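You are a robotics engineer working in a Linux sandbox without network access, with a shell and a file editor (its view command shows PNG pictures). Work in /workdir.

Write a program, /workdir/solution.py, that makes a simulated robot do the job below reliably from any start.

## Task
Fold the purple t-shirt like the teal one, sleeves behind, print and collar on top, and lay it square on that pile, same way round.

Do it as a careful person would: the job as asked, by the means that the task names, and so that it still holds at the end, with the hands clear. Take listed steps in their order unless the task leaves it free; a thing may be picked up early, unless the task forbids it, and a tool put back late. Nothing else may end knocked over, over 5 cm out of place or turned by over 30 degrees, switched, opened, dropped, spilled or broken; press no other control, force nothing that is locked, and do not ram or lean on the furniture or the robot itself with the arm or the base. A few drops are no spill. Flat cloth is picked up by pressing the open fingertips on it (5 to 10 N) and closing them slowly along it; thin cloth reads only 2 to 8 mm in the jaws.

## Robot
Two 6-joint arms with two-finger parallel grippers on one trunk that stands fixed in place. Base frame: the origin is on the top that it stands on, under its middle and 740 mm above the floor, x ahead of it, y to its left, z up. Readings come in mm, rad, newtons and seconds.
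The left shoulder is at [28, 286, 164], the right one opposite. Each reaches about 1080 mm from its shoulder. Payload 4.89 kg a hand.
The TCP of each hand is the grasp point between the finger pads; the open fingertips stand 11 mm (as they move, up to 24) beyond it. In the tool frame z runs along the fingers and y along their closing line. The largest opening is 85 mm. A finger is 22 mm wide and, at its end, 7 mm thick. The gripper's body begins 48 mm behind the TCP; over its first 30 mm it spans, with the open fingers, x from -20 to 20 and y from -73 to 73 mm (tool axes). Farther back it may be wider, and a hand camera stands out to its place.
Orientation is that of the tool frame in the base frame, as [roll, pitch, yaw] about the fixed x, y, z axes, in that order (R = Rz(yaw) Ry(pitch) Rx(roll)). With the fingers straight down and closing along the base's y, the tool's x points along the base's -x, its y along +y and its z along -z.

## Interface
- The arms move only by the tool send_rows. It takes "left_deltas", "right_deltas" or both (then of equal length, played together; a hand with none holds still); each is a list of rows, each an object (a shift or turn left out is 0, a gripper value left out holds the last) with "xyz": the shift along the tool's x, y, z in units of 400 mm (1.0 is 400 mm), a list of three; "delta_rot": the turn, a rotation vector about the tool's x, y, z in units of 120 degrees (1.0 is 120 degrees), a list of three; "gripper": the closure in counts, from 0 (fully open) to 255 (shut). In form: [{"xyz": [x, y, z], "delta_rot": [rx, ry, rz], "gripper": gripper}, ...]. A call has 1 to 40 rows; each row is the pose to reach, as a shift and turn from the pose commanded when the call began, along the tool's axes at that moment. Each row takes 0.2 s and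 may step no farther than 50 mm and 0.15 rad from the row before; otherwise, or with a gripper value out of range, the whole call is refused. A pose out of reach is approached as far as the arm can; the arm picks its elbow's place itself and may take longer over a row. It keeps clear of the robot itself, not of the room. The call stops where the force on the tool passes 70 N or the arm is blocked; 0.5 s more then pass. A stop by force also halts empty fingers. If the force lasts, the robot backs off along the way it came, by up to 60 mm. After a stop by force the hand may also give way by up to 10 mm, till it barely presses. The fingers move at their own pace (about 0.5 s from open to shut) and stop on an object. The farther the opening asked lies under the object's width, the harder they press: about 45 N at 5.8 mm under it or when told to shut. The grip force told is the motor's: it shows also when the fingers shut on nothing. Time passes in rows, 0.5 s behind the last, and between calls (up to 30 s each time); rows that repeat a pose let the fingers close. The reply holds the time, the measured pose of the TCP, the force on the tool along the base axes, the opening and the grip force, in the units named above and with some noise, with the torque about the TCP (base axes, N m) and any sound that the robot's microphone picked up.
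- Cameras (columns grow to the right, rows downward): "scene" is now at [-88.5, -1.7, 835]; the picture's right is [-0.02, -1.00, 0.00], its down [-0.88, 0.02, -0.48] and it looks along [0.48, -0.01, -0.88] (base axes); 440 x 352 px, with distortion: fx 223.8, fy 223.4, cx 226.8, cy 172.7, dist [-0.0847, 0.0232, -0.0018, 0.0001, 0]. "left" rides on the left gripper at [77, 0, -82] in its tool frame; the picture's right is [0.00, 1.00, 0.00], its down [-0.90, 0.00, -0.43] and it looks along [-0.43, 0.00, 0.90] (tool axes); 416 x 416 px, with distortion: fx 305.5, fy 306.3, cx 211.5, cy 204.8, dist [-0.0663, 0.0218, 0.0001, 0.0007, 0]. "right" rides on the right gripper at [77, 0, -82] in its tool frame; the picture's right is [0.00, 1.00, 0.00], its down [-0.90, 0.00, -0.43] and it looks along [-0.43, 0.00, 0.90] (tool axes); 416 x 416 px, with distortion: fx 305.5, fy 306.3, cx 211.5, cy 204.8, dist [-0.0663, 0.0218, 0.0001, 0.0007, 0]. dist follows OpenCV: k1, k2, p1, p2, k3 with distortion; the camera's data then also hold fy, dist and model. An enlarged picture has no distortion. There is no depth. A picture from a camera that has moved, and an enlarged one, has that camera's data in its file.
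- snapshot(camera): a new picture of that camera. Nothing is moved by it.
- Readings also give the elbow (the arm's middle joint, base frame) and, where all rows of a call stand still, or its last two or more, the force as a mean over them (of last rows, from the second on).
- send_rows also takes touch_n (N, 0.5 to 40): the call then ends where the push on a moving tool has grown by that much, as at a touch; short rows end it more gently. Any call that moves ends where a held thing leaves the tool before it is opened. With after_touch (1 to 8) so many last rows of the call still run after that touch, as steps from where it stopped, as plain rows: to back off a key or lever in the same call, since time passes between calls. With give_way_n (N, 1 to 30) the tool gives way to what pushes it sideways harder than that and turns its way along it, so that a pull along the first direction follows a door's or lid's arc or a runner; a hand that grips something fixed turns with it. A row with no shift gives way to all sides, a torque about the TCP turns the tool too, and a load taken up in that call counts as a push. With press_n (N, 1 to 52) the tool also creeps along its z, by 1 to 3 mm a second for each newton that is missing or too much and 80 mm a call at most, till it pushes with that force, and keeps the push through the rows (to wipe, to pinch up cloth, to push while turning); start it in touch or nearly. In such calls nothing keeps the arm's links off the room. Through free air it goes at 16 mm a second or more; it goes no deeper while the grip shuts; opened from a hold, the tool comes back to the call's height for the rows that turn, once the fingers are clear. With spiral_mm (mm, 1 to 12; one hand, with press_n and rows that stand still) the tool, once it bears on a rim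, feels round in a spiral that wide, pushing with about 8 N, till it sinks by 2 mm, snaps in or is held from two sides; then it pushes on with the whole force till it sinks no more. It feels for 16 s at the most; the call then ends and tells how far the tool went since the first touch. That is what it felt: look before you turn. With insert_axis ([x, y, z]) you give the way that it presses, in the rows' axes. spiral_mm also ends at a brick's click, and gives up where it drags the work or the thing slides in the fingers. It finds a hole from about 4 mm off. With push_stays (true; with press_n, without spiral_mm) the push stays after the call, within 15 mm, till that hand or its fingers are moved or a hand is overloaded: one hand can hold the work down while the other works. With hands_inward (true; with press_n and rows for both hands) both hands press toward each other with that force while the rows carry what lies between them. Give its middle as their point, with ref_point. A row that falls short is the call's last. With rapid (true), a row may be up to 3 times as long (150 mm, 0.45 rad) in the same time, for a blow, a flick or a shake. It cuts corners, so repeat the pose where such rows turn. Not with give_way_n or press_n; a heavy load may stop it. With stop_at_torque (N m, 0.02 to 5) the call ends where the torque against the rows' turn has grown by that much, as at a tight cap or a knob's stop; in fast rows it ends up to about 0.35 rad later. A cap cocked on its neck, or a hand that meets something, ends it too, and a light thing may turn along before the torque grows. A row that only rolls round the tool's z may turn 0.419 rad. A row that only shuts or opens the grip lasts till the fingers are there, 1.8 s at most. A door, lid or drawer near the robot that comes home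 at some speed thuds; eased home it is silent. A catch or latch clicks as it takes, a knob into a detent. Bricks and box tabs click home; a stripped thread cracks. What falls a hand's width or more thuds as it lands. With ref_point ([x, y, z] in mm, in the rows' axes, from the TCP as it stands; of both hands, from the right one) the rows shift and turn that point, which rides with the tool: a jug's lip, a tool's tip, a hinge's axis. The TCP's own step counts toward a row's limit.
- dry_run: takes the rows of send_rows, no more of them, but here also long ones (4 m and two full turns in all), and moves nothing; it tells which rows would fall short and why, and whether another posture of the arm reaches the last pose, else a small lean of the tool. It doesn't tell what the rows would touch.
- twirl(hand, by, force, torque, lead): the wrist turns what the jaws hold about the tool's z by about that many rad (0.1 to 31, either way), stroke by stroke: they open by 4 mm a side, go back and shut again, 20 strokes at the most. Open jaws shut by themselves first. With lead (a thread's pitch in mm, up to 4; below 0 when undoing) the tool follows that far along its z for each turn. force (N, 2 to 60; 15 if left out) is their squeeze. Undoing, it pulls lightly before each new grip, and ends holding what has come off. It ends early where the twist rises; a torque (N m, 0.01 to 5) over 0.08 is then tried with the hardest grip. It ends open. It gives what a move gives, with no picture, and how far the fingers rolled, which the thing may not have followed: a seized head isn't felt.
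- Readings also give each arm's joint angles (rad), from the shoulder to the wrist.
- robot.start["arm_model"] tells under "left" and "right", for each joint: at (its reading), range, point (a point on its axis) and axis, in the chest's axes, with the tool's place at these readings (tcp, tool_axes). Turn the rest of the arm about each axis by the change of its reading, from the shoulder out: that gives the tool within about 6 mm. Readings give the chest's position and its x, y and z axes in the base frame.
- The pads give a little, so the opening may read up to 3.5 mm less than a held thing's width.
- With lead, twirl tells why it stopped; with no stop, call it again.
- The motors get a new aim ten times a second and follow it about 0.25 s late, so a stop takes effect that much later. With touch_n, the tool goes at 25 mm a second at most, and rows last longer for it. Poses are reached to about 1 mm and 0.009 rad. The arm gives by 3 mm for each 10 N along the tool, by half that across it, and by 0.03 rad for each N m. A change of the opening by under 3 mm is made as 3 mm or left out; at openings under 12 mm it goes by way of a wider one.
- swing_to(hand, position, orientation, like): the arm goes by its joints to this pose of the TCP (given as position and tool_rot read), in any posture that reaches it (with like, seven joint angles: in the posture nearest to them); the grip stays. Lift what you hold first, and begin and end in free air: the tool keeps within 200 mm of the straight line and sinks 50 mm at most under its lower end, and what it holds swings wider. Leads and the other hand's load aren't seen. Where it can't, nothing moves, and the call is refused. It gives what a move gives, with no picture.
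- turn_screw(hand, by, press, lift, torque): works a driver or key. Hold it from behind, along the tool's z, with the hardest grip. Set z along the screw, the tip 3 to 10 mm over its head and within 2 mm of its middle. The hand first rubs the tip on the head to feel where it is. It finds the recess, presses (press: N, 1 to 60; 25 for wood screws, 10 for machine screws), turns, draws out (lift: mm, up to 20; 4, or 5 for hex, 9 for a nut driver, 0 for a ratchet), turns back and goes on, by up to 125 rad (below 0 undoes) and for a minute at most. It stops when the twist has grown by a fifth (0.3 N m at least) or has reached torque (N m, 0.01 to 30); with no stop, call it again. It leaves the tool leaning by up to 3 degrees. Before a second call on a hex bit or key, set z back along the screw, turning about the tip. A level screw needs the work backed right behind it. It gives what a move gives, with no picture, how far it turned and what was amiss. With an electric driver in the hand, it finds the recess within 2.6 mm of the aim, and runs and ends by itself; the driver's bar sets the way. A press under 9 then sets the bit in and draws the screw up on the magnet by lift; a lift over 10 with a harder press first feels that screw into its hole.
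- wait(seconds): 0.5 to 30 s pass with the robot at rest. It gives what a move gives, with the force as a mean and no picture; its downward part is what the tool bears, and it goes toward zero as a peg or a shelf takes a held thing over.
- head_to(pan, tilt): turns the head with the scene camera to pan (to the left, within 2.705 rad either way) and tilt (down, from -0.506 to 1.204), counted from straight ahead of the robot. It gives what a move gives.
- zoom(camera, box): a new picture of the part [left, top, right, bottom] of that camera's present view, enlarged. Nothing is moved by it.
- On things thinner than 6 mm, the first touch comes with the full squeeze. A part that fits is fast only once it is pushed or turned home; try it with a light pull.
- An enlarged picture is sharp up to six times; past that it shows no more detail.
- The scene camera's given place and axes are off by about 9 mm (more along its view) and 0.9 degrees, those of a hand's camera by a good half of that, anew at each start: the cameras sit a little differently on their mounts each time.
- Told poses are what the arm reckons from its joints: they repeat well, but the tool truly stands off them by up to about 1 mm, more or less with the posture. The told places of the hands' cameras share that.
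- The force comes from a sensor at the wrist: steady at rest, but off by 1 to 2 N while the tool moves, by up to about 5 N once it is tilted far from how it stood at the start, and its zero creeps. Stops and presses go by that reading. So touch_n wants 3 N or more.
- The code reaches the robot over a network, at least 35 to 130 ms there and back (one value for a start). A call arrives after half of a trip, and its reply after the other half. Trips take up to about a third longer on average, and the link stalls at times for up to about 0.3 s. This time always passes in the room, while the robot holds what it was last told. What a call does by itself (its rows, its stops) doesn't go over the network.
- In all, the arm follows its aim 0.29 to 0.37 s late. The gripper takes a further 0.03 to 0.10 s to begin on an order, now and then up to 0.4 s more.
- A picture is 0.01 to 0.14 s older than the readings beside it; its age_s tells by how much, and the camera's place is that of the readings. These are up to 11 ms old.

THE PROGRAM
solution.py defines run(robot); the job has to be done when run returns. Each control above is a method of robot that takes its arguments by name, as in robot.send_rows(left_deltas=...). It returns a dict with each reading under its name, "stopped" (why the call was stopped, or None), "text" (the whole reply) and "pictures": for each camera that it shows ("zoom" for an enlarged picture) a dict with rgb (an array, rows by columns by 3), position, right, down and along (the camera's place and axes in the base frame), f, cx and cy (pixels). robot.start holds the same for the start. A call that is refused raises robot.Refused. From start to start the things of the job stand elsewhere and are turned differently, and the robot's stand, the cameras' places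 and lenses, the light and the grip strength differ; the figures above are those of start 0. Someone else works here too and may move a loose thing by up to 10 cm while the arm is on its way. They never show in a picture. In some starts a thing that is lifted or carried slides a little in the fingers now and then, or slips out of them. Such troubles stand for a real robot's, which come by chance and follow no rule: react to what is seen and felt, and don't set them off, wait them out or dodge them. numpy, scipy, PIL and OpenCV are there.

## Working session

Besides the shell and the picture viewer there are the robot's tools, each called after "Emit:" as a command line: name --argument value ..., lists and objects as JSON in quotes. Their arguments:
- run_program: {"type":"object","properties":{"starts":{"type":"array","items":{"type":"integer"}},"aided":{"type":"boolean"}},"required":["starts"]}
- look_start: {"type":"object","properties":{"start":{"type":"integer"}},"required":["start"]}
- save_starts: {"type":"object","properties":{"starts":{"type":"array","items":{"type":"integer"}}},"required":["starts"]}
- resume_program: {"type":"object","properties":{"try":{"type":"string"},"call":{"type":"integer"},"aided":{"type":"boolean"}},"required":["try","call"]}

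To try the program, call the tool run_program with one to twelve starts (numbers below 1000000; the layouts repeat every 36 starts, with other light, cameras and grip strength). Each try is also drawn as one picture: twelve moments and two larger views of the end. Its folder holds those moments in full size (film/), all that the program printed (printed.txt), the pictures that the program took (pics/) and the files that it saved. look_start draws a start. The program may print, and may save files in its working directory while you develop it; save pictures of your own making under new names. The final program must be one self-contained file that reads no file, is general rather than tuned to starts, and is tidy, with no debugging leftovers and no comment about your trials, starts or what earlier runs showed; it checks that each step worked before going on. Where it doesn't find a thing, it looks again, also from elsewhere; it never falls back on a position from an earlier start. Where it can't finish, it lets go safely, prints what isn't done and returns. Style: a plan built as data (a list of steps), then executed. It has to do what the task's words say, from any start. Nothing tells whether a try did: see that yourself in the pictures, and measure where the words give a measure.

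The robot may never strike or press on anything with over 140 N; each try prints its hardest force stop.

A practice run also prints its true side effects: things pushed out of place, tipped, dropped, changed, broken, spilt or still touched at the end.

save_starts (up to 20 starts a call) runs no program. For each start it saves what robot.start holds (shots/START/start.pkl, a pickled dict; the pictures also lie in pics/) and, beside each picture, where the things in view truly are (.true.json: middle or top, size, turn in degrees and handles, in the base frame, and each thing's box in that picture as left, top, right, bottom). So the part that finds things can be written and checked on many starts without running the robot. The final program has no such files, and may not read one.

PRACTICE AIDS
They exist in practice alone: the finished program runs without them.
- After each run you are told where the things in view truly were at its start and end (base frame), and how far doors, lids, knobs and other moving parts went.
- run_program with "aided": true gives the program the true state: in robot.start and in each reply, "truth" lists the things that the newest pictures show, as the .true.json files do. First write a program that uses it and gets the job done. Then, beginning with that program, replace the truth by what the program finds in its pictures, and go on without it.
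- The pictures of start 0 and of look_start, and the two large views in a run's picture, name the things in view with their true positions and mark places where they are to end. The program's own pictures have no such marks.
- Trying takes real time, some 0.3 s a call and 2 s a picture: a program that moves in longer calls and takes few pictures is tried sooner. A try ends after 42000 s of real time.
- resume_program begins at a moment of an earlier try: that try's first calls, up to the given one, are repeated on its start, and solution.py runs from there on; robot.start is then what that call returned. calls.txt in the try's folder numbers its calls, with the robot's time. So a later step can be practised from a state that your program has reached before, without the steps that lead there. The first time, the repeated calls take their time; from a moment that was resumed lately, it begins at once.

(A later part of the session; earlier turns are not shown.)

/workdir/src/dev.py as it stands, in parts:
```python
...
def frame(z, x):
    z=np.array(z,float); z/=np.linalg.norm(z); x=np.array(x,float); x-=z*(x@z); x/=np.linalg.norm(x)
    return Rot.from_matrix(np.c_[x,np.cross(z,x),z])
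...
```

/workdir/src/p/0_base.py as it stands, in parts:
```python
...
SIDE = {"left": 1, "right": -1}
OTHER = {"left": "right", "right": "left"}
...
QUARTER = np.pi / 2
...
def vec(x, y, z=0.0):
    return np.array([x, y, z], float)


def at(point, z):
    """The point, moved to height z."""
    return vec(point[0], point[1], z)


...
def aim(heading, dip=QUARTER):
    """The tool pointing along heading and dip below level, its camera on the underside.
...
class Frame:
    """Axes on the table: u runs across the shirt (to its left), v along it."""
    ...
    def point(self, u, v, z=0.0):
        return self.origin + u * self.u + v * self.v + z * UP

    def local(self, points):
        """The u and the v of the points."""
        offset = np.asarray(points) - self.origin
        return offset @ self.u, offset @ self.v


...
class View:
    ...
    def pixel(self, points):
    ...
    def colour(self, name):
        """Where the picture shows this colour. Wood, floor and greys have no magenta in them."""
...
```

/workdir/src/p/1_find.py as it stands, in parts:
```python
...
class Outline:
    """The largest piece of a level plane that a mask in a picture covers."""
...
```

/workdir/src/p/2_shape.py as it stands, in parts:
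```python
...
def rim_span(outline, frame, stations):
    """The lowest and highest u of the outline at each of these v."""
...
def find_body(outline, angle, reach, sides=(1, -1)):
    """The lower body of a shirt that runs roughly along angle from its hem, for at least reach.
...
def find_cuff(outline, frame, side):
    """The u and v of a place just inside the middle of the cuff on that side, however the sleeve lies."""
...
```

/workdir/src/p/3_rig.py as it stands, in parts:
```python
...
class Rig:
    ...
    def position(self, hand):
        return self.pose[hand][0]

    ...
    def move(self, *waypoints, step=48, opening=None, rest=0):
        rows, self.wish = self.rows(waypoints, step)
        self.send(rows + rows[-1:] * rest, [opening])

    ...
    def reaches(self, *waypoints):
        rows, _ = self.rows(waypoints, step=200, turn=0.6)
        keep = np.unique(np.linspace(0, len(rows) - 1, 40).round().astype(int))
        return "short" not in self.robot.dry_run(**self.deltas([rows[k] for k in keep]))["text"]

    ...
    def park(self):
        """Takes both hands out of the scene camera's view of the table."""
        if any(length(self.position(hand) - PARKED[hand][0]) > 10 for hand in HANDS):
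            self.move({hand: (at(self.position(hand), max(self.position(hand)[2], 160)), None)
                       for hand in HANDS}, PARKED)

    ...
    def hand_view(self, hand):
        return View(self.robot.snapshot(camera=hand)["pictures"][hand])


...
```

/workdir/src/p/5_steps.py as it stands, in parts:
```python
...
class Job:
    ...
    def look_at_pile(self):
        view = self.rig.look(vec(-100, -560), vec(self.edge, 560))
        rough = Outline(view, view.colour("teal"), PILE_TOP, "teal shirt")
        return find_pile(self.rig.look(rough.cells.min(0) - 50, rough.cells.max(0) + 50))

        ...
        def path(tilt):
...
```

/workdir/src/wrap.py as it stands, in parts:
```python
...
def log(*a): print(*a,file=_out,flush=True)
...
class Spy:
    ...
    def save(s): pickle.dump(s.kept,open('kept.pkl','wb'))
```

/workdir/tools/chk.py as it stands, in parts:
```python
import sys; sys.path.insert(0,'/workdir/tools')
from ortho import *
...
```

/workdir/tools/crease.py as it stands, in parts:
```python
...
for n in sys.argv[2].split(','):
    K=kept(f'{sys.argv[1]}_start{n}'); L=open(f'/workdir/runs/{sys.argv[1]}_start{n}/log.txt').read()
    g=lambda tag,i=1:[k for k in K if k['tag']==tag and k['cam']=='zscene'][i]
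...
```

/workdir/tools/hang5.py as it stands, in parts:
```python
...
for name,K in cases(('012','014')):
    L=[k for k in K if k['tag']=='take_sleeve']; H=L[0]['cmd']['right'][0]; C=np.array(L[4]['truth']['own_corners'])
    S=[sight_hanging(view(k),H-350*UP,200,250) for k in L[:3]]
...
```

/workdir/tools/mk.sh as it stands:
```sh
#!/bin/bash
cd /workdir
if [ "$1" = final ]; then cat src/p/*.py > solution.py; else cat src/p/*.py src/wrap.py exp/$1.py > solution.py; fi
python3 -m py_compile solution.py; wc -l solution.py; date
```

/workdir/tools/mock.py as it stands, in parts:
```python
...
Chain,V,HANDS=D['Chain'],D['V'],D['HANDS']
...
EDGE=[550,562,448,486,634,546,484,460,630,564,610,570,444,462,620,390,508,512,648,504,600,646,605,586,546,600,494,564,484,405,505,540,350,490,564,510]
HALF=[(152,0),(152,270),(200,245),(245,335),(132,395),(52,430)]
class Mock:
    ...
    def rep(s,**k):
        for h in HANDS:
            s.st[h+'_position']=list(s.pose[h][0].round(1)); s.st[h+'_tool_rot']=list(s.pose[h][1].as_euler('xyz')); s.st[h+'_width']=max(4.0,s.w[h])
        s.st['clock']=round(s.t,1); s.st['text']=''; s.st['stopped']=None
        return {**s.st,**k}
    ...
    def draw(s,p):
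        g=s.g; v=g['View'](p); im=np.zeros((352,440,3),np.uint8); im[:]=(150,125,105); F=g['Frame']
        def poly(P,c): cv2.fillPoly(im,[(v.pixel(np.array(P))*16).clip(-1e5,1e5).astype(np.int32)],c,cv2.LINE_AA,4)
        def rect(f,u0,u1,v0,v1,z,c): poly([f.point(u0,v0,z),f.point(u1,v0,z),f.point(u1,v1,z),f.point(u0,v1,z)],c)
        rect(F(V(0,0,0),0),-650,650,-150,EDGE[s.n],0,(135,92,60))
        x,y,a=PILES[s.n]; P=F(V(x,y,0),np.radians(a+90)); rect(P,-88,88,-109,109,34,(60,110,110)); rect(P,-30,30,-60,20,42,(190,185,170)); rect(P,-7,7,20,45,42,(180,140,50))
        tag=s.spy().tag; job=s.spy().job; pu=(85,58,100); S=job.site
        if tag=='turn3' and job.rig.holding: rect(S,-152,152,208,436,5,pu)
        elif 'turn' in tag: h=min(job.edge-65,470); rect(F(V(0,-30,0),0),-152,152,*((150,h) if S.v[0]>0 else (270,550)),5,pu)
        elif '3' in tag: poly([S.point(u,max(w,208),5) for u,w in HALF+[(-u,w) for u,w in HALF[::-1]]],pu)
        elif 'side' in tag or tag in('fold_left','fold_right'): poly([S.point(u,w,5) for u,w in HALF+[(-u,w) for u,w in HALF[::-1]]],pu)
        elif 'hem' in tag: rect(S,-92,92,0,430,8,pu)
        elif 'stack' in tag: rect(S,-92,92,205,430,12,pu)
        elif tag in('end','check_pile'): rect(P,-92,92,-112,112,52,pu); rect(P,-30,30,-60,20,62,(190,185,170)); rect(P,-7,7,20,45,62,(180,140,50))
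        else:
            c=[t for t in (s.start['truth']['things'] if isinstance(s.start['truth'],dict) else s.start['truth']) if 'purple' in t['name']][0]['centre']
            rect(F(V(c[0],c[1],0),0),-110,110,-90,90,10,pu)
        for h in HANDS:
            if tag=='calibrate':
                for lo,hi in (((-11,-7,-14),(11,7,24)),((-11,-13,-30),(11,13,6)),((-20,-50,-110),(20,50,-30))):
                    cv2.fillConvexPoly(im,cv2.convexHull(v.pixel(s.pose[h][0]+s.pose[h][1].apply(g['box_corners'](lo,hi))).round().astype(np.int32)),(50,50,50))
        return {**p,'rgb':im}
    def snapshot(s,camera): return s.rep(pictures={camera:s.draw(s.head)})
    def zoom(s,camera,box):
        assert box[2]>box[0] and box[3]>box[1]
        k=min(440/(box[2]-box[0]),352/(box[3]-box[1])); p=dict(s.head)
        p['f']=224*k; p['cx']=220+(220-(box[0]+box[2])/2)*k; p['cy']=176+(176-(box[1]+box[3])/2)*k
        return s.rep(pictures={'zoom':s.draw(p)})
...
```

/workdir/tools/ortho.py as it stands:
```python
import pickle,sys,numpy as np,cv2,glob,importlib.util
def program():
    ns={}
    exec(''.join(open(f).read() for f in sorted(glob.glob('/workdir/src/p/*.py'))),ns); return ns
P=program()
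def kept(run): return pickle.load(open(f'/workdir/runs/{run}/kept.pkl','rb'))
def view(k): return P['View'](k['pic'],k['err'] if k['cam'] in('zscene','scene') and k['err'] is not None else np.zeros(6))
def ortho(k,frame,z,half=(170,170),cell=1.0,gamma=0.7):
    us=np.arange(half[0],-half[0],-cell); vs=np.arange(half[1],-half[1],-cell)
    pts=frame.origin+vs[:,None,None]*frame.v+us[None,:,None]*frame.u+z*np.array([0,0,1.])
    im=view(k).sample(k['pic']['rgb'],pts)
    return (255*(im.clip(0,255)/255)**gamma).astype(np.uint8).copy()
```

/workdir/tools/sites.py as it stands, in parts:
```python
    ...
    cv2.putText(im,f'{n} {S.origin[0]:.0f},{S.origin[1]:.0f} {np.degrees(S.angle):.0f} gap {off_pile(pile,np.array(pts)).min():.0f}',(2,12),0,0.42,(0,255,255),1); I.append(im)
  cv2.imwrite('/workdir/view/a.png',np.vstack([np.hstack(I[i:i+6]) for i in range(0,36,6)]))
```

```bash
cd /workdir; cat > exp/h1.py <<'E'

STARTS={(348, -59): 0, (293, -31): 1, (257, -36): 2, (320, -118): 3, (370, -100): 4, (320, -120): 5, (305, -124): 6, (233, -93): 7, (359, -54): 8, (410, -144): 9, (338, -99): 10, (295, -89): 11, (270, -157): 12, (236, -50): 13, (430, -115): 14, (229, -34): 15, (245, 20): 16, (314, -7): 17, (121, 156): 18, (271, 21): 19, (369, -79): 20, (131, 156): 21, (340, -122): 22, (366, -104): 23, (387, -93): 24, (420, -76): 25, (260, 73): 26, (297, -31): 27, (302, 11): 28, (156, -90): 29, (246, -111): 30, (283, -53): 31, (179, -66): 32, (262, -8): 33, (286, -64): 34, (247, -79): 35}
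MOCK=False
_run=run
SETBACKS=2
def top_views(job):
    rig=job.rig; p=job.pile.frame; hand='left' if p.origin[1]>0 else 'right'; q=aim(0,QUARTER+0.3)
    for P in (at(p.origin,400)+vec(70,0),at(p.origin,400)+vec(150,-60*SIDE[hand])):
        if rig.reaches({hand:(P,q),OTHER[hand]:(vec(560,300*SIDE[OTHER[hand]],380),None)}):
            rig.move({hand:(P,q),OTHER[hand]:(vec(560,300*SIDE[OTHER[hand]],380),None)},opening=85,rest=1); rig.hand_view(hand); break
    rig.park()
def run(robot):
    spy=Spy(robot)
    def wrapped(f):
        def g(job):
            spy.job=job; spy.tag=f.__name__
            try: f(job)
            except Exception as e:
                log('!!',f.__name__,repr(e)); raise
            finally:
                if f.__name__=='check_pile':
                    spy.tag='top'
                    with suppress(Trouble): top_views(job)
                spy.save()
            if f.__name__ in('survey','turn_over'): log('site',job.edge,job.pile.frame.origin.round(),round(job.pile.frame.angle,2),job.site.origin,round(job.site.angle,2))
        return g
    W={s.action:wrapped(s.action) for s in PLAN}
    PLAN[:]=[Step(s.name,W[s.action],W[s.back_to]) for s in PLAN]
    try: _run(spy)
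    except Exception as e: print(repr(e)); log(traceback.format_exc())
    spy.save()
E
python3 - <<'E'
s=open('tools/mock.py').read()
a=s.index("        if tag=='turn3'"); b=s.index("        for h in HANDS:\n            if tag=='calibrate'")
s=s[:a]+'''        hf=job.hem_first; lo=208 if hf else 0
        def shape(c0,c1,lo):
            poly([S.point(np.clip(u,c0,c1),max(w,lo),5) for u,w in HALF+[(-u,w) for u,w in HALF[::-1]]],pu)
        def hull(P,c): cv2.fillConvexPoly(im,cv2.convexHull(v.pixel(np.array(P)).clip(-1e4,1e4).round().astype(np.int32)),c)
        if tag=='check_hem': h=min(job.edge-65,470); y=np.clip(S.point(0,200)[1],-70,70); rect(F(V(0,y,0),0),-152,152,*((150,h) if S.v[0]>0 else (270,550)),5,pu)
        elif tag=='turn_over':
            if job.rig.holding: rect(S,-152,152,208,436,5,pu)
        elif tag in('check_spread','fold_left'): shape(-300,300,lo)
        elif tag in('check_left','fold_right'): shape(*((-300,92) if job.side['left']>0 else (-92,300)),lo)
        elif tag=='check_strip': shape(-92,92,lo)
        elif tag=='check_packet': rect(S,-92,92,205,430,12,pu)
        elif tag=='check_pile': rect(P,-92,92,-112,112,52,pu); rect(P,-12,12,-60,20,62,(190,185,170))
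        elif tag=='take_sleeves':
            H=job.rig.position(job.holder); k=g['SIDE'][job.holder]
            hull([H+V(a,b,c) for a in(-45,45) for b in(-45,45) for c in(-100,-380)]+[H+V(20,-55*k,-465)],pu); hull([H+V(a,b-k*10,c) for a in(-10,10) for b in(-10,10) for c in(-180,-230)],(190,185,170))
        elif tag in('survey','hang_up'):
            t=[t for t in (s.start['truth']['things'] if isinstance(s.start['truth'],dict) else s.start['truth']) if 'purple' in t['name']][0]
            c=np.array(t['centre']); n=np.array(t['neck'])-c; f=F(c,np.arctan2(n[1],n[0])-np.arctan2(-55,25))
            poly([f.point(u,w,3) for u,w in((122,57),(98,-10),(100,-50),(60,-90),(-20,-100),(-80,-70),(-110,-25),(-90,50),(0,110),(50,110),(80,73))],pu)
'''+s[b:]
s=s.replace("    def snapshot(s,camera): return s.rep(pictures={camera:s.draw(s.head)})",'''    def snapshot(s,camera):
        c=s.head
        if camera!='scene':
            p,r=s.pose[camera]; c=dict(position=p+r.apply([77,0,-82]),right=r.apply([0,1,0]),down=r.apply([-.9,0,-.43]),along=r.apply([-.43,0,.9]),f=260,cx=220,cy=176)
        return s.rep(pictures={camera:s.draw(c)})''')
s=s.replace("HALF=[(152,0),(152,270),(200,245),(245,335),(132,395),(52,430)]","HALF=[(156,0),(156,240),(183,235),(230,302),(132,395),(52,430)]")
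open('tools/mock.py','w').write(s)
E
tools/mk.sh h1; time python3 tools/mock.py 0 1 3 5 6 18 21 30 26 33 | cut -c1-200; tail -20 /tmp/mk/log.txt
```

```text
1191 solution.py
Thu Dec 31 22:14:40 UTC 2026
The purple t-shirt lies folded on the pile.
0 t 129
The purple t-shirt lies folded on the pile.
1 t 128
The purple t-shirt lies folded on the pile.
3 t 129
The purple t-shirt lies folded on the pile.
5 t 128
The purple t-shirt lies folded on the pile.
6 t 130
The purple t-shirt lies folded on the pile.
18 t 131
The purple t-shirt lies folded on the pile.
21 t 131
The purple t-shirt lies folded on the pile.
30 t 130
The purple t-shirt lies folded on the pile.
26 t 128
The purple t-shirt lies folded on the pile.
33 t 131
fold_hem send_rows 3  t 95.0 real 3  l[108, 16, 31] w40.0 r[88, -114, 31] w40.0
fold_hem send_rows 6 P t 96.8 real 3  l[108, 16, 31] w4.0 r[88, -114, 31] w4.0
fold_hem send_rows 16  t 100.7 real 3  l[541, -45, 46] w4.0 r[522, -175, 46] w4.0
fold_hem send_rows 4  t 102.1 real 3  l[567, -48, 130] w24.0 r[548, -179, 130] w24.0
check_packet send_rows 8  t 104.4 real 3  l[560, 170, 380] w24.0 r[560, -170, 380] w24.0
   dry: short ('IK', 'right', 13, array([366., 350., 171.]))
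   dry: short ('IK', 'right', 8, array([171., 360., 333.]))
   dry: short ('IK', 'right', 17, array([449., 344., 164.]))
   dry: short ('IK', 'right', 14, array([366., 350., 171.]))
   dry: short ('IK', 'right', 13, array([366., 350., 171.]))
stack send_rows 10  t 107.0 real 3  l[311, -12, 78] w46.00000000000001 r[293, -143, 78] w46.00000000000001
stack send_rows 3  t 108.3 real 3  l[311, -12, 36] w46.00000000000001 r[293, -143, 36] w46.00000000000001
stack send_rows 6 P t 110.1 real 3  l[311, -12, 36] w4.0 r[293, -143, 36] w4.0
stack send_rows 9  t 112.6 real 3  l[409, -26, 342] w4.0 r[391, -157, 342] w4.0
stack send_rows 18  t 116.8 real 3  l[173, 491, 333] w4.0 r[164, 357, 333] w4.0
stack send_rows 17  t 120.9 real 3  l[416, 480, 80] w4.0 r[412, 349, 80] w4.0
stack send_rows 4  t 122.3 real 3  l[433, 480, 164] w28.000000000000004 r[428, 348, 164] w28.000000000000004
check_pile send_rows 14  t 125.8 real 3  l[560, 170, 380] w28.000000000000004 r[560, -170, 380] w28.000000000000004
top send_rows 9  t 128.2 real 3  l[394, 418, 400] w85.0 r[560, -300, 380] w85.0
top send_rows 9  t 130.7 real 3  l[560, 170, 380] w85.0 r[560, -170, 380] w85.0
real	0m36.584s
user	0m31.615s
sys	0m3.044s
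```

Emit:
run_program --starts '[0,1,3,5,6,9,14,18,20,21,26,30]' --aided true

```text
start 0: the program ran to its end; ended at 182 s after 103 calls; force stops 0; side effects: none; picture: runs/015_start0/film.png
truly, at the start (base frame, mm): purple t-shirt middle [348.0, -59.0, 24.0], its own corners (two of the hem, then the upper outer ends) [[372.0, -40.0, 1.0], [347.0, -38.0, 1.0], [313.0, -101.0, 1.0], [328.0, 21.0, 7.0]], the middle of its top edge [373.0, -114.0, 10.0], 23% lying open; folded teal t-shirt middle [256.0, 260.0, 31.0], turned 77.0 degrees; folded yellow t-shirt middle [257.0, 259.0, 10.0], turned 75.0 degrees
truly, at the end (base frame, mm): purple t-shirt middle [260.0, 251.0, 56.0], its own corners (two of the hem, then the upper outer ends) [[148.0, 210.0, 44.0], [175.0, 326.0, 49.0], [242.0, 254.0, 58.0], [216.0, 274.0, 52.0]], the middle of its top edge [151.0, 273.0, 46.0], 28% lying open
The purple t-shirt lies folded on the pile.

start 1: the program ran to its end; ended at 189 s after 110 calls; force stops 0; side effects: none; picture: runs/015_start1/film.png
truly, at the start (base frame, mm): purple t-shirt middle [293.0, -31.0, 24.0], its own corners (two of the hem, then the upper outer ends) [[324.0, -30.0, 1.0], [304.0, -14.0, 1.0], [241.0, -45.0, 1.0], [324.0, 45.0, 7.0]], the middle of its top edge [282.0, -91.0, 10.0], 24% lying open; folded teal t-shirt middle [305.0, 244.0, 31.0], turned 109.0 degrees; folded yellow t-shirt middle [307.0, 238.0, 10.0], turned 106.0 degrees
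truly, at the end (base frame, mm): purple t-shirt middle [316.0, 245.0, 56.0], its own corners (two of the hem, then the upper outer ends) [[218.0, 200.0, 51.0], [190.0, 252.0, 58.0], [280.0, 213.0, 60.0], [279.0, 239.0, 46.0]], the middle of its top edge [214.0, 211.0, 63.0], 27% lying open; folded teal t-shirt middle [305.0, 244.0, 31.0], turned 109.0 degrees
The purple t-shirt lies folded on the pile.

start 3: the program ran to its end; ended at 187 s after 139 calls; force stops 0; side effects: none; picture: runs/015_start3/film.png
truly, at the start (base frame, mm): purple t-shirt middle [320.0, -118.0, 24.0], its own corners (two of the hem, then the upper outer ends) [[349.0, -106.0, 1.0], [325.0, -97.0, 1.0], [275.0, -148.0, 1.0], [325.0, -35.0, 7.0]], the middle of its top edge [329.0, -178.0, 10.0], 23% lying open; folded teal t-shirt middle [292.0, 219.0, 31.0], turned 121.0 degrees
truly, at the end (base frame, mm): purple t-shirt middle [293.0, 220.0, 55.0], its own corners (two of the hem, then the upper outer ends) [[234.0, 101.0, 36.0], [173.0, 205.0, 49.0], [290.0, 176.0, 60.0], [246.0, 217.0, 46.0]], the middle of its top edge [198.0, 163.0, 46.0], 28% lying open; folded teal t-shirt middle [292.0, 219.0, 31.0], turned 121.0 degrees
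The purple t-shirt lies folded on the pile.

start 5: the program ran to its end; ended at 186 s after 112 calls; force stops 0; side effects: none; picture: runs/015_start5/film.png
truly, at the start (base frame, mm): purple t-shirt middle [320.0, -120.0, 24.0], its own corners (two of the hem, then the upper outer ends) [[349.0, -111.0, 1.0], [326.0, -100.0, 1.0], [271.0, -145.0, 1.0], [333.0, -38.0, 7.0]], the middle of its top edge [322.0, -180.0, 10.0], 24% lying open
truly, at the end (base frame, mm): purple t-shirt middle [303.0, 241.0, 57.0], its own corners (two of the hem, then the upper outer ends) [[206.0, 172.0, 43.0], [194.0, 254.0, 43.0], [271.0, 251.0, 61.0], [280.0, 231.0, 55.0]], the middle of its top edge [192.0, 205.0, 43.0], 27% lying open; folded teal t-shirt middle [287.0, 246.0, 31.0], turned 102.0 degrees
The purple t-shirt lies folded on the pile.

start 6: the program ran to its end; ended at 203 s after 161 calls; force stops 0; side effects: none; picture: runs/015_start6/film.png
truly, at the start (base frame, mm): purple t-shirt middle [305.0, -124.0, 24.0], its own corners (two of the hem, then the upper outer ends) [[335.0, -127.0, 1.0], [318.0, -108.0, 1.0], [251.0, -129.0, 1.0], [347.0, -53.0, 7.0]], the middle of its top edge [284.0, -181.0, 10.0], 24% lying open; folded teal t-shirt middle [216.0, 180.0, 31.0], turned 69.0 degrees
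truly, at the end (base frame, mm): purple t-shirt middle [229.0, 178.0, 55.0], its own corners (two of the hem, then the upper outer ends) [[95.0, 163.0, 57.0], [153.0, 287.0, 59.0], [192.0, 145.0, 59.0], [212.0, 215.0, 46.0]], the middle of its top edge [134.0, 222.0, 50.0], 28% lying open
The purple t-shirt lies folded on the pile.

start 9: the program ran to its end; ended at 181 s after 106 calls; force stops 0; side effects: none; picture: runs/015_start9/film.png
truly, at the start (base frame, mm): purple t-shirt middle [410.0, -144.0, 24.0], its own corners (two of the hem, then the upper outer ends) [[438.0, -132.0, 1.0], [414.0, -124.0, 1.0], [365.0, -175.0, 1.0], [412.0, -61.0, 7.0]], the middle of its top edge [420.0, -204.0, 10.0], 23% lying open
truly, at the end (base frame, mm): purple t-shirt middle [262.0, 245.0, 57.0], its own corners (two of the hem, then the upper outer ends) [[161.0, 239.0, 45.0], [171.0, 284.0, 46.0], [228.0, 213.0, 55.0], [258.0, 272.0, 50.0]], the middle of its top edge [152.0, 256.0, 53.0], 24% lying open
The purple t-shirt lies folded on the pile.

start 14: the program ran to its end; ended at 172 s after 99 calls; force stops 0; side effects: none; picture: runs/015_start14/film.png
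truly, at the start (base frame, mm): purple t-shirt middle [430.0, -115.0, 24.0], its own corners (two of the hem, then the upper outer ends) [[459.0, -103.0, 1.0], [435.0, -94.0, 1.0], [385.0, -144.0, 1.0], [436.0, -32.0, 7.0]], the middle of its top edge [438.0, -175.0, 10.0], 23% lying open; folded teal t-shirt middle [314.0, 315.0, 31.0], turned 70.0 degrees; folded yellow t-shirt middle [316.0, 308.0, 10.0], turned 68.0 degrees
truly, at the end (base frame, mm): purple t-shirt middle [335.0, 304.0, 54.0], its own corners (two of the hem, then the upper outer ends) [[212.0, 319.0, 61.0], [230.0, 385.0, 58.0], [305.0, 271.0, 55.0], [314.0, 334.0, 48.0]], the middle of its top edge [244.0, 335.0, 60.0], 28% lying open
The purple t-shirt lies folded on the pile.

start 18: the program ran to its end; ended at 61 s after 41 calls; force stops 0; side effects: none; picture: runs/015_start18/film.png
truly, at the start (base frame, mm): purple t-shirt middle [121.0, 156.0, 24.0], its own corners (two of the hem, then the upper outer ends) [[97.0, 137.0, 1.0], [122.0, 135.0, 1.0], [157.0, 197.0, 1.0], [140.0, 75.0, 7.0]], the middle of its top edge [96.0, 211.0, 10.0], 23% lying open
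truly, at the end (base frame, mm): purple t-shirt middle [379.0, 80.0, 24.0], its own corners (two of the hem, then the upper outer ends) [[473.0, 84.0, 2.0], [358.0, 152.0, 2.0], [335.0, 40.0, 1.0], [461.0, 60.0, 8.0]], the middle of its top edge [436.0, 55.0, 2.0], 21% lying open; folded teal t-shirt middle [269.0, -278.0, 31.0], turned -121.0 degrees
Could not take it by both sleeves: a move fell short (out of reach).
Could not hang the shirt from one hand: a move fell short (out of reach).
Could not hang the shirt from one hand: a move fell short (out of reach).
Not done: hang the shirt from one hand; take it by both sleeves; lay it out; see the hem lie flat; turn it onto its face; see it lie spread; fold in the left side; see the left side folded; fold in the right side; see both sides folded; fold up the hem; see the packet's size; lay it on the pile; see it lie square, print up.

start 20: the program ran to its end; ended at 183 s after 108 calls; force stops 0; side effects: none; picture: runs/015_start20/film.png
truly, at the start (base frame, mm): purple t-shirt middle [369.0, -79.0, 24.0], its own corners (two of the hem, then the upper outer ends) [[398.0, -67.0, 1.0], [374.0, -58.0, 1.0], [324.0, -109.0, 1.0], [373.0, 4.0, 7.0]], the middle of its top edge [378.0, -139.0, 10.0], 23% lying open; folded teal t-shirt middle [421.0, 305.0, 31.0], turned 89.0 degrees; folded yellow t-shirt middle [423.0, 304.0, 10.0], turned 86.0 degrees
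truly, at the end (base frame, mm): purple t-shirt middle [431.0, 308.0, 57.0], its own corners (two of the hem, then the upper outer ends) [[311.0, 263.0, 48.0], [347.0, 351.0, 45.0], [438.0, 314.0, 54.0], [398.0, 341.0, 57.0]], the middle of its top edge [317.0, 293.0, 46.0], 26% lying open; folded teal t-shirt middle [421.0, 305.0, 31.0], turned 89.0 degrees; folded yellow t-shirt middle [423.0, 304.0, 10.0], turned 86.0 degrees
The purple t-shirt lies folded on the pile.

start 21: the program ran to its end; ended at 104 s after 90 calls; force stops 0; side effects: none; picture: runs/015_start21/film.png
truly, at the start (base frame, mm): purple t-shirt middle [131.0, 156.0, 24.0], its own corners (two of the hem, then the upper outer ends) [[106.0, 138.0, 1.0], [131.0, 136.0, 1.0], [167.0, 196.0, 1.0], [146.0, 75.0, 7.0]], the middle of its top edge [108.0, 213.0, 10.0], 24% lying open; folded teal t-shirt middle [250.0, -232.0, 31.0], turned -107.0 degrees; folded yellow t-shirt middle [248.0, -227.0, 10.0], turned -110.0 degrees
truly, at the end (base frame, mm): purple t-shirt middle [357.0, -69.0, 28.0], its own corners (two of the hem, then the upper outer ends) [[367.0, -115.0, 2.0], [376.0, -46.0, 2.0], [459.0, -4.0, 10.0], [274.0, -13.0, 13.0]], the middle of its top edge [386.0, 10.0, 65.0], 18% lying open
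Could not take it by both sleeves: a move fell short (out of reach).
Could not hang the shirt from one hand: a move fell short (out of reach).
Could not hang the shirt from one hand: a move fell short (out of reach).
Not done: hang the shirt from one hand; take it by both sleeves; lay it out; see the hem lie flat; turn it onto its face; see it lie spread; fold in the left side; see the left side folded; fold in the right side; see both sides folded; fold up the hem; see the packet's size; lay it on the pile; see it lie square, print up.

start 26: the program ran to its end; ended at 188 s after 101 calls; force stops 0; side effects: none; picture: runs/015_start26/film.png
truly, at the start (base frame, mm): purple t-shirt middle [260.0, 73.0, 24.0], its own corners (two of the hem, then the upper outer ends) [[290.0, 77.0, 1.0], [269.0, 91.0, 1.0], [208.0, 55.0, 1.0], [285.0, 151.0, 7.0]], the middle of its top edge [253.0, 13.0, 10.0], 23% lying open; folded teal t-shirt middle [297.0, 379.0, 31.0], turned 60.0 degrees; folded yellow t-shirt middle [299.0, 370.0, 10.0], turned 58.0 degrees
truly, at the end (base frame, mm): purple t-shirt middle [309.0, 376.0, 56.0], its own corners (two of the hem, then the upper outer ends) [[212.0, 408.0, 51.0], [238.0, 469.0, 46.0], [305.0, 421.0, 51.0], [260.0, 408.0, 49.0]], the middle of its top edge [213.0, 444.0, 50.0], 29% lying open
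The purple t-shirt lies folded on the pile.

start 30: the program ran to its end; ended at 184 s after 99 calls; force stops 0; side effects: none; picture: runs/015_start30/film.png
truly, at the start (base frame, mm): purple t-shirt middle [246.0, -111.0, 24.0], its own corners (two of the hem, then the upper outer ends) [[275.0, -104.0, 1.0], [253.0, -92.0, 1.0], [197.0, -136.0, 1.0], [260.0, -30.0, 7.0]], the middle of its top edge [246.0, -172.0, 10.0], 24% lying open; folded teal t-shirt middle [208.0, 208.0, 31.0], turned 61.0 degrees; folded yellow t-shirt middle [210.0, 199.0, 10.0], turned 58.0 degrees
truly, at the end (base frame, mm): purple t-shirt middle [227.0, 191.0, 57.0], its own corners (two of the hem, then the upper outer ends) [[117.0, 217.0, 47.0], [142.0, 267.0, 50.0], [185.0, 198.0, 58.0], [191.0, 194.0, 51.0]], the middle of its top edge [123.0, 235.0, 53.0], 27% lying open
The purple t-shirt lies folded on the pile.
```

```bash
cd /workdir; cat > tools/ends.py <<'E'
import sys; sys.path.insert(0,'/workdir/tools')
from ortho import *
# ends.py RUN starts cols: result seen from above, with the pile's true box
I=[]
for n in sys.argv[2].split(','):
    K=kept(f'{sys.argv[1]}_start{n}'); k=K[-1]
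    T=[t for kk in K for name,t in kk['things'].items() if 'teal' in name]
    if T: T=T[-1]; F=P['Frame'](np.array(T['centre']),np.radians(T['yaw']+90))
    else: F=P['find_pile'](view([k for k in K if k['tag']=='survey'][-1])).frame
    im=ortho(k,F,62,half=(135,150),cell=0.75); h,w=im.shape[:2]
    cv2.rectangle(im,(int(w/2-94.5/.75),int(h/2-114.5/.75)),(int(w/2+94.5/.75),int(h/2+114.5/.75)),(255,255,0),1)
    t=k['truth']
    if t:
        for c in t['corners']+[t['neck']]:
            u,v=F.local(np.array(c)); cv2.circle(im,(int(w/2-u/.75),int(h/2-v/.75)),3,(0,255,0),-1)
        print(n,k['cam'],'top',t['top_z'],'corners',[np.round(F.local(np.array(c))).astype(int).tolist() for c in t['corners']],'neck',np.round(F.local(np.array(t['neck']))),'hem',[np.round(F.local(np.array(c))).astype(int).tolist() for c in t['own_corners'][:2]])
    cv2.putText(im,f"{n} top {t['top_z'] if t else ''}",(3,16),0,0.55,(255,255,0),2); I.append(im)
c=int(sys.argv[3]) if len(sys.argv)>3 else 4
I+=[I[0]*0]*(-len(I)%c)
cv2.imwrite('/workdir/view/b.png',np.vstack([np.hstack(I[i:i+c]) for i in range(0,len(I),c)])[...,::-1])
E
python3 tools/ends.py 015 0,1,3,5,6,9,14,20,26,30 5; grep -v dry runs/015_start18/log.txt | cut -c1-140 | sed -n '5,40p'
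```

```text
0 left top 83.0 corners [[-82, 85], [114, 86], [93, -91], [-91, -95]] neck [ 11. 105.] hem [[73, 94], [-46, 94]]
1 left top 79.0 corners [[-86, -97], [-63, 109], [82, 97], [83, -99]] neck [ 2. 97.] hem [[13, 97], [-45, 106]]
3 left top 83.0 corners [[-92, -92], [-91, 107], [107, 86], [81, -96]] neck [ -0. 109.] hem [[71, 110], [-49, 109]]
5 left top 80.0 corners [[-90, -94], [-63, 90], [98, 87], [91, -101]] neck [ 20. 101.] hem [[56, 95], [-27, 89]]
6 left top 78.0 corners [[-106, 97], [95, 97], [86, -99], [-81, -109]] neck [-10.  92.] hem [[59, 107], [-77, 97]]
9 left top 82.0 corners [[-73, 79], [95, 67], [82, -109], [-82, -100]] neck [17. 86.] hem [[32, 74], [-14, 73]]
14 left top 80.0 corners [[-81, 100], [96, 88], [81, -109], [-87, -108]] neck [ 5. 73.] hem [[31, 97], [-37, 103]]
20 left top 88.0 corners [[-88, -90], [-73, 89], [90, 104], [78, -96]] neck [ 14. 104.] hem [[44, 109], [-45, 75]]
26 left top 82.0 corners [[-89, 94], [99, 82], [80, -103], [-80, -101]] neck [-14. 105.] hem [[17, 88], [-48, 96]]
30 left top 80.0 corners [[-71, 80], [104, 78], [77, -119], [-93, -98]] neck [18. 87.] hem [[36, 84], [-20, 86]]
site 648.0 [ 265. -273.    0.] -0.53 [592.  88.   0.] 3.0
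hang_up send_rows 11  t 14.2 real 23  l[170, 193, 370] w85.1 r[461, -140, 313] w85.1
hang_up send_rows 4  t 15.9 real 25  l[170, 93, 370] w85.1 r[462, -140, 313] w85.1
hang_up send_rows 21  t 21.1 real 30  l[114, 52, 70] w45.1
hang_up send_rows 3  t 23.5 real 51  l[114, 52, 27] w45.1
hang_up send_rows 6 P t 30.6 real 244  l[114, 51, 26] w2.9
hang_up send_rows 35  t 38.4 real 433  l[368, 61, 617] w2.9 r[376, -160, 312] w85.1
take_sleeves send_rows 2  t 39.5 real 456  r[376, -160, 312] w85.1
take_sleeves send_rows 5  t 41.4 real 492  r[471, -135, 312] w85.1
take_sleeves send_rows 5  t 43.2 real 530  r[546, -71, 313] w85.1
take_sleeves send_rows 28  t 49.7 real 665  l[370, 60, 621] w2.9 r[376, -160, 313] w85.1
take_sleeves send_rows 2  t 50.9 real 684  r[376, -160, 313] w85.1
take_sleeves send_rows 5  t 52.7 real 721  r[471, -134, 312] w85.1
take_sleeves send_rows 5  t 54.5 real 754  r[546, -71, 312] w85.1
take_sleeves send_rows 40  t 56.6 real 794  l[371, 61, 621] w2.9 r[546, -71, 312] w85.1
!! take_sleeves Trouble('a move fell short (out of reach)')
take_sleeves send_rows 21  t 57.5 real 810  l[371, 62, 620] w2.9
take_sleeves send_rows 13  t 59.1 real 847  l[372, 63, 621] w40.0
hang_up send_rows 21  t 60.1 real 860  l[372, 64, 620] w40.0 r[546, -72, 312] w85.1
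!! hang_up Trouble('a move fell short (out of reach)')
hang_up send_rows 27  t 61.1 real 861  l[373, 64, 620] w40.0 r[546, -71, 312] w85.1
!! hang_up Trouble('a move fell short (out of reach)')
```

View /workdir/view/b.png

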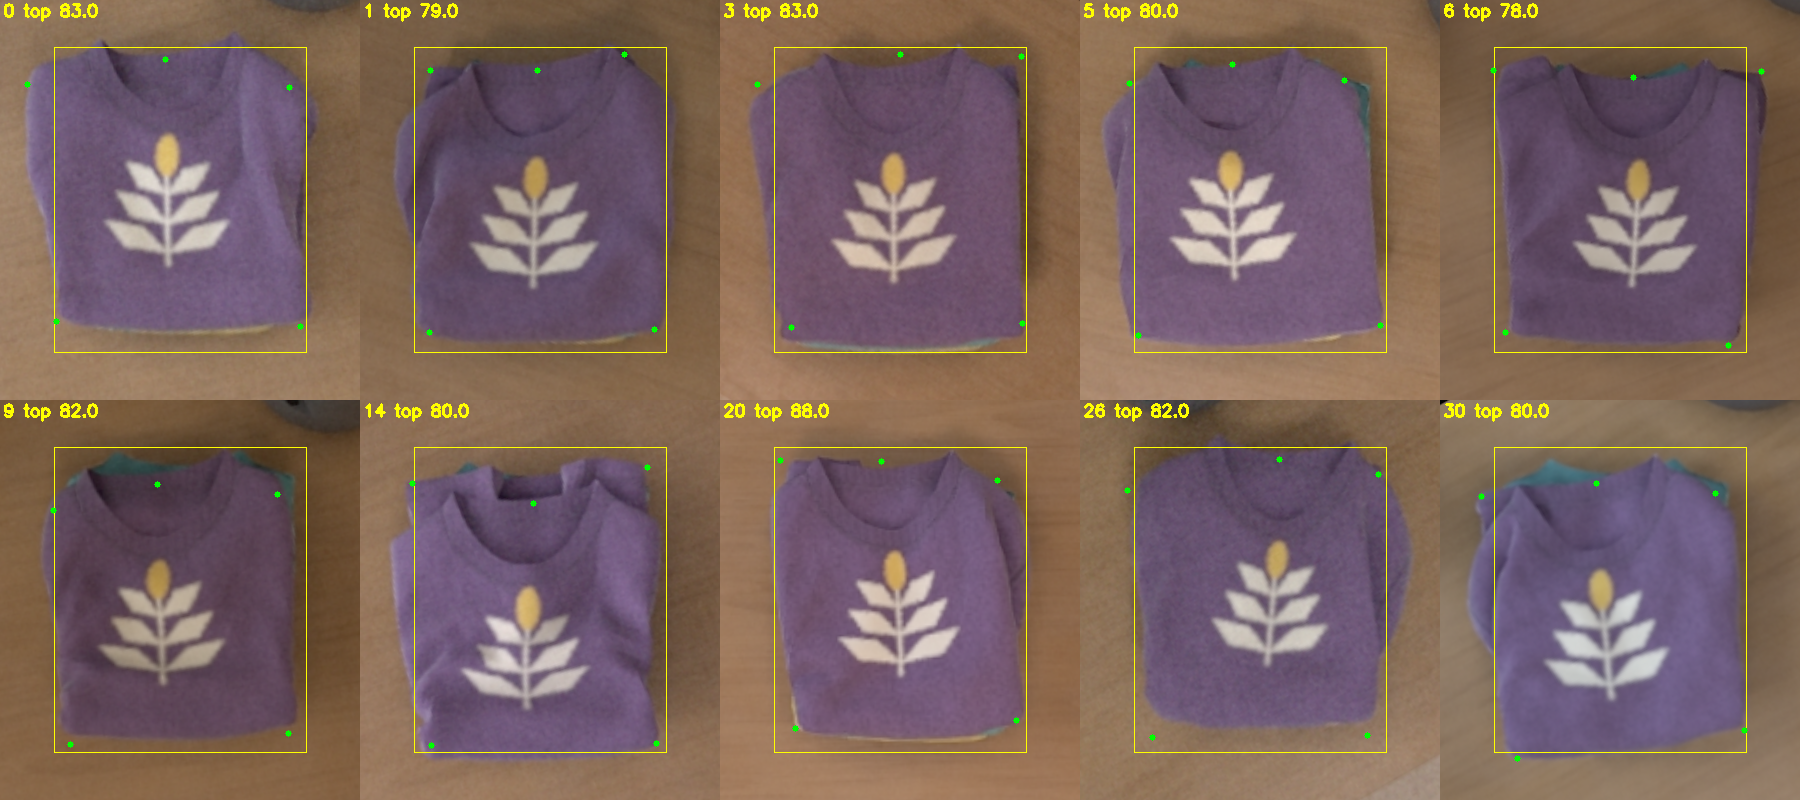

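```bash
cd /workdir; cat > tools/strip.py <<'E'
import sys; sys.path.insert(0,'/workdir/tools')
from ortho import *
globals().update({k:v for k,v in P.items() if not k.startswith('__')})
def O(k,h):
    V=view(k); return Outline(V,V.colour('purple'),h,'p')
rows=[]
for n in sys.argv[2].split(','):
    K=kept(f'{sys.argv[1]}_start{n}'); row=[]
    Z=lambda t:[k for k in K if k['tag']==t and k['cam']=='zscene'][-1]
    try:
        o=O(Z('check_spread'),5); a=np.pi if n in('18','21') else -0.1; F=find_body(o,a,200).frame
        print(n,'cuffs',[np.round(find_cuff(o,F,s)) for s in (1,-1)])
        st=np.array([20.,100,180,220,260,300,340,380])
        o=O(Z('check_strip'),9); lo,hi=rim_span(o,F,st); print('   strip L',hi.round(),'R',lo.round())
    except Exception as e: print(n,repr(e))
    for t,h,half in (('check_spread',5,250),('check_left',7,0),('check_strip',9,140),('check_packet',14,140)):
        if not half: continue
        try: im=ortho(Z(t),Frame(F.point(0,225),F.angle),h,half=(half,245),cell=1.2)
        except Exception: im=np.zeros((409,len(np.arange(half,-half,-1.2)),3),np.uint8)
        w=im.shape[1]
        for u in (-93,93): cv2.line(im,(int(w/2+u/1.2),0),(int(w/2+u/1.2),409),(255,255,0),1)
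        cv2.putText(im,n,(3,16),0,0.6,(255,255,0),2); row.append(im)
    rows.append(np.hstack(row))
rows+=[rows[0]*0]*(len(rows)%2)
cv2.imwrite('/workdir/view/a.png',np.vstack([np.hstack(rows[i:i+2]) for i in range(0,min(len(rows),6),2)])[...,::-1])
E
python3 tools/strip.py 015 0,1,14,26,30,9,3,5,6,20
```

```text
0 cuffs [array([172., 293.]), array([-219.,  306.])]
   strip L [ 77.  89.  99.  99.  99. 100.  98.  99.] R [-78. -84. -83. -84. -83. -85. -88. -86.]
1 cuffs [array([209., 316.]), array([-189.,  296.])]
   strip L [81. 83. 88. 89. 90. 90. 91. 93.] R [-68. -74. -81. -83. -84. -87. -97. -97.]
14 cuffs [array([215., 289.]), array([-171.,  316.])]
   strip L [82. 87. 88. 87. 85. 85. 84. 92.] R [-73. -75. -82. -84. -87. -92. -96. -98.]
26 cuffs [array([166., 289.]), array([-176.,  319.])]
   strip L [ 76.  87.  90.  87.  88.  98. 110. 104.] R [-75. -79. -79. -84. -83. -86. -92. -92.]
30 cuffs [array([191., 293.]), array([-170.,  295.])]
   strip L [82. 88. 89. 92. 91. 91. 94. 91.] R [ -63.  -75.  -81.  -83.  -83.  -88. -108.  -87.]
9 cuffs [array([200., 303.]), array([-221.,  313.])]
   strip L [76. 82. 84. 86. 88. 89. 89. 89.] R [-72. -77. -82. -84. -84. -86. -87. -87.]
3 cuffs [array([204., 299.]), array([-191.,  301.])]
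   strip L [77. 87. 90. 91. 92. 93. 94. 93.] R [ -87.  -90.  -91.  -92.  -91.  -93.  -97. -104.]
5 cuffs [array([176., 301.]), array([-200.,  296.])]
   strip L [ 78.  88.  95.  97.  95.  96. 100.  95.] R [-76. -79. -83. -83. -83. -80. -86. -87.]
6 cuffs [array([232., 302.]), array([-215.,  307.])]
   strip L [89. 90. 89. 89. 89. 90. 90. 90.] R [-75. -80. -87. -90. -91. -94. -97. -99.]
20 cuffs [array([176., 268.]), array([-211.,  307.])]
   strip L [ 85.  91.  93.  92.  91.  96. 101.  98.] R [-76. -79. -78. -78. -79. -80. -79. -79.]
```

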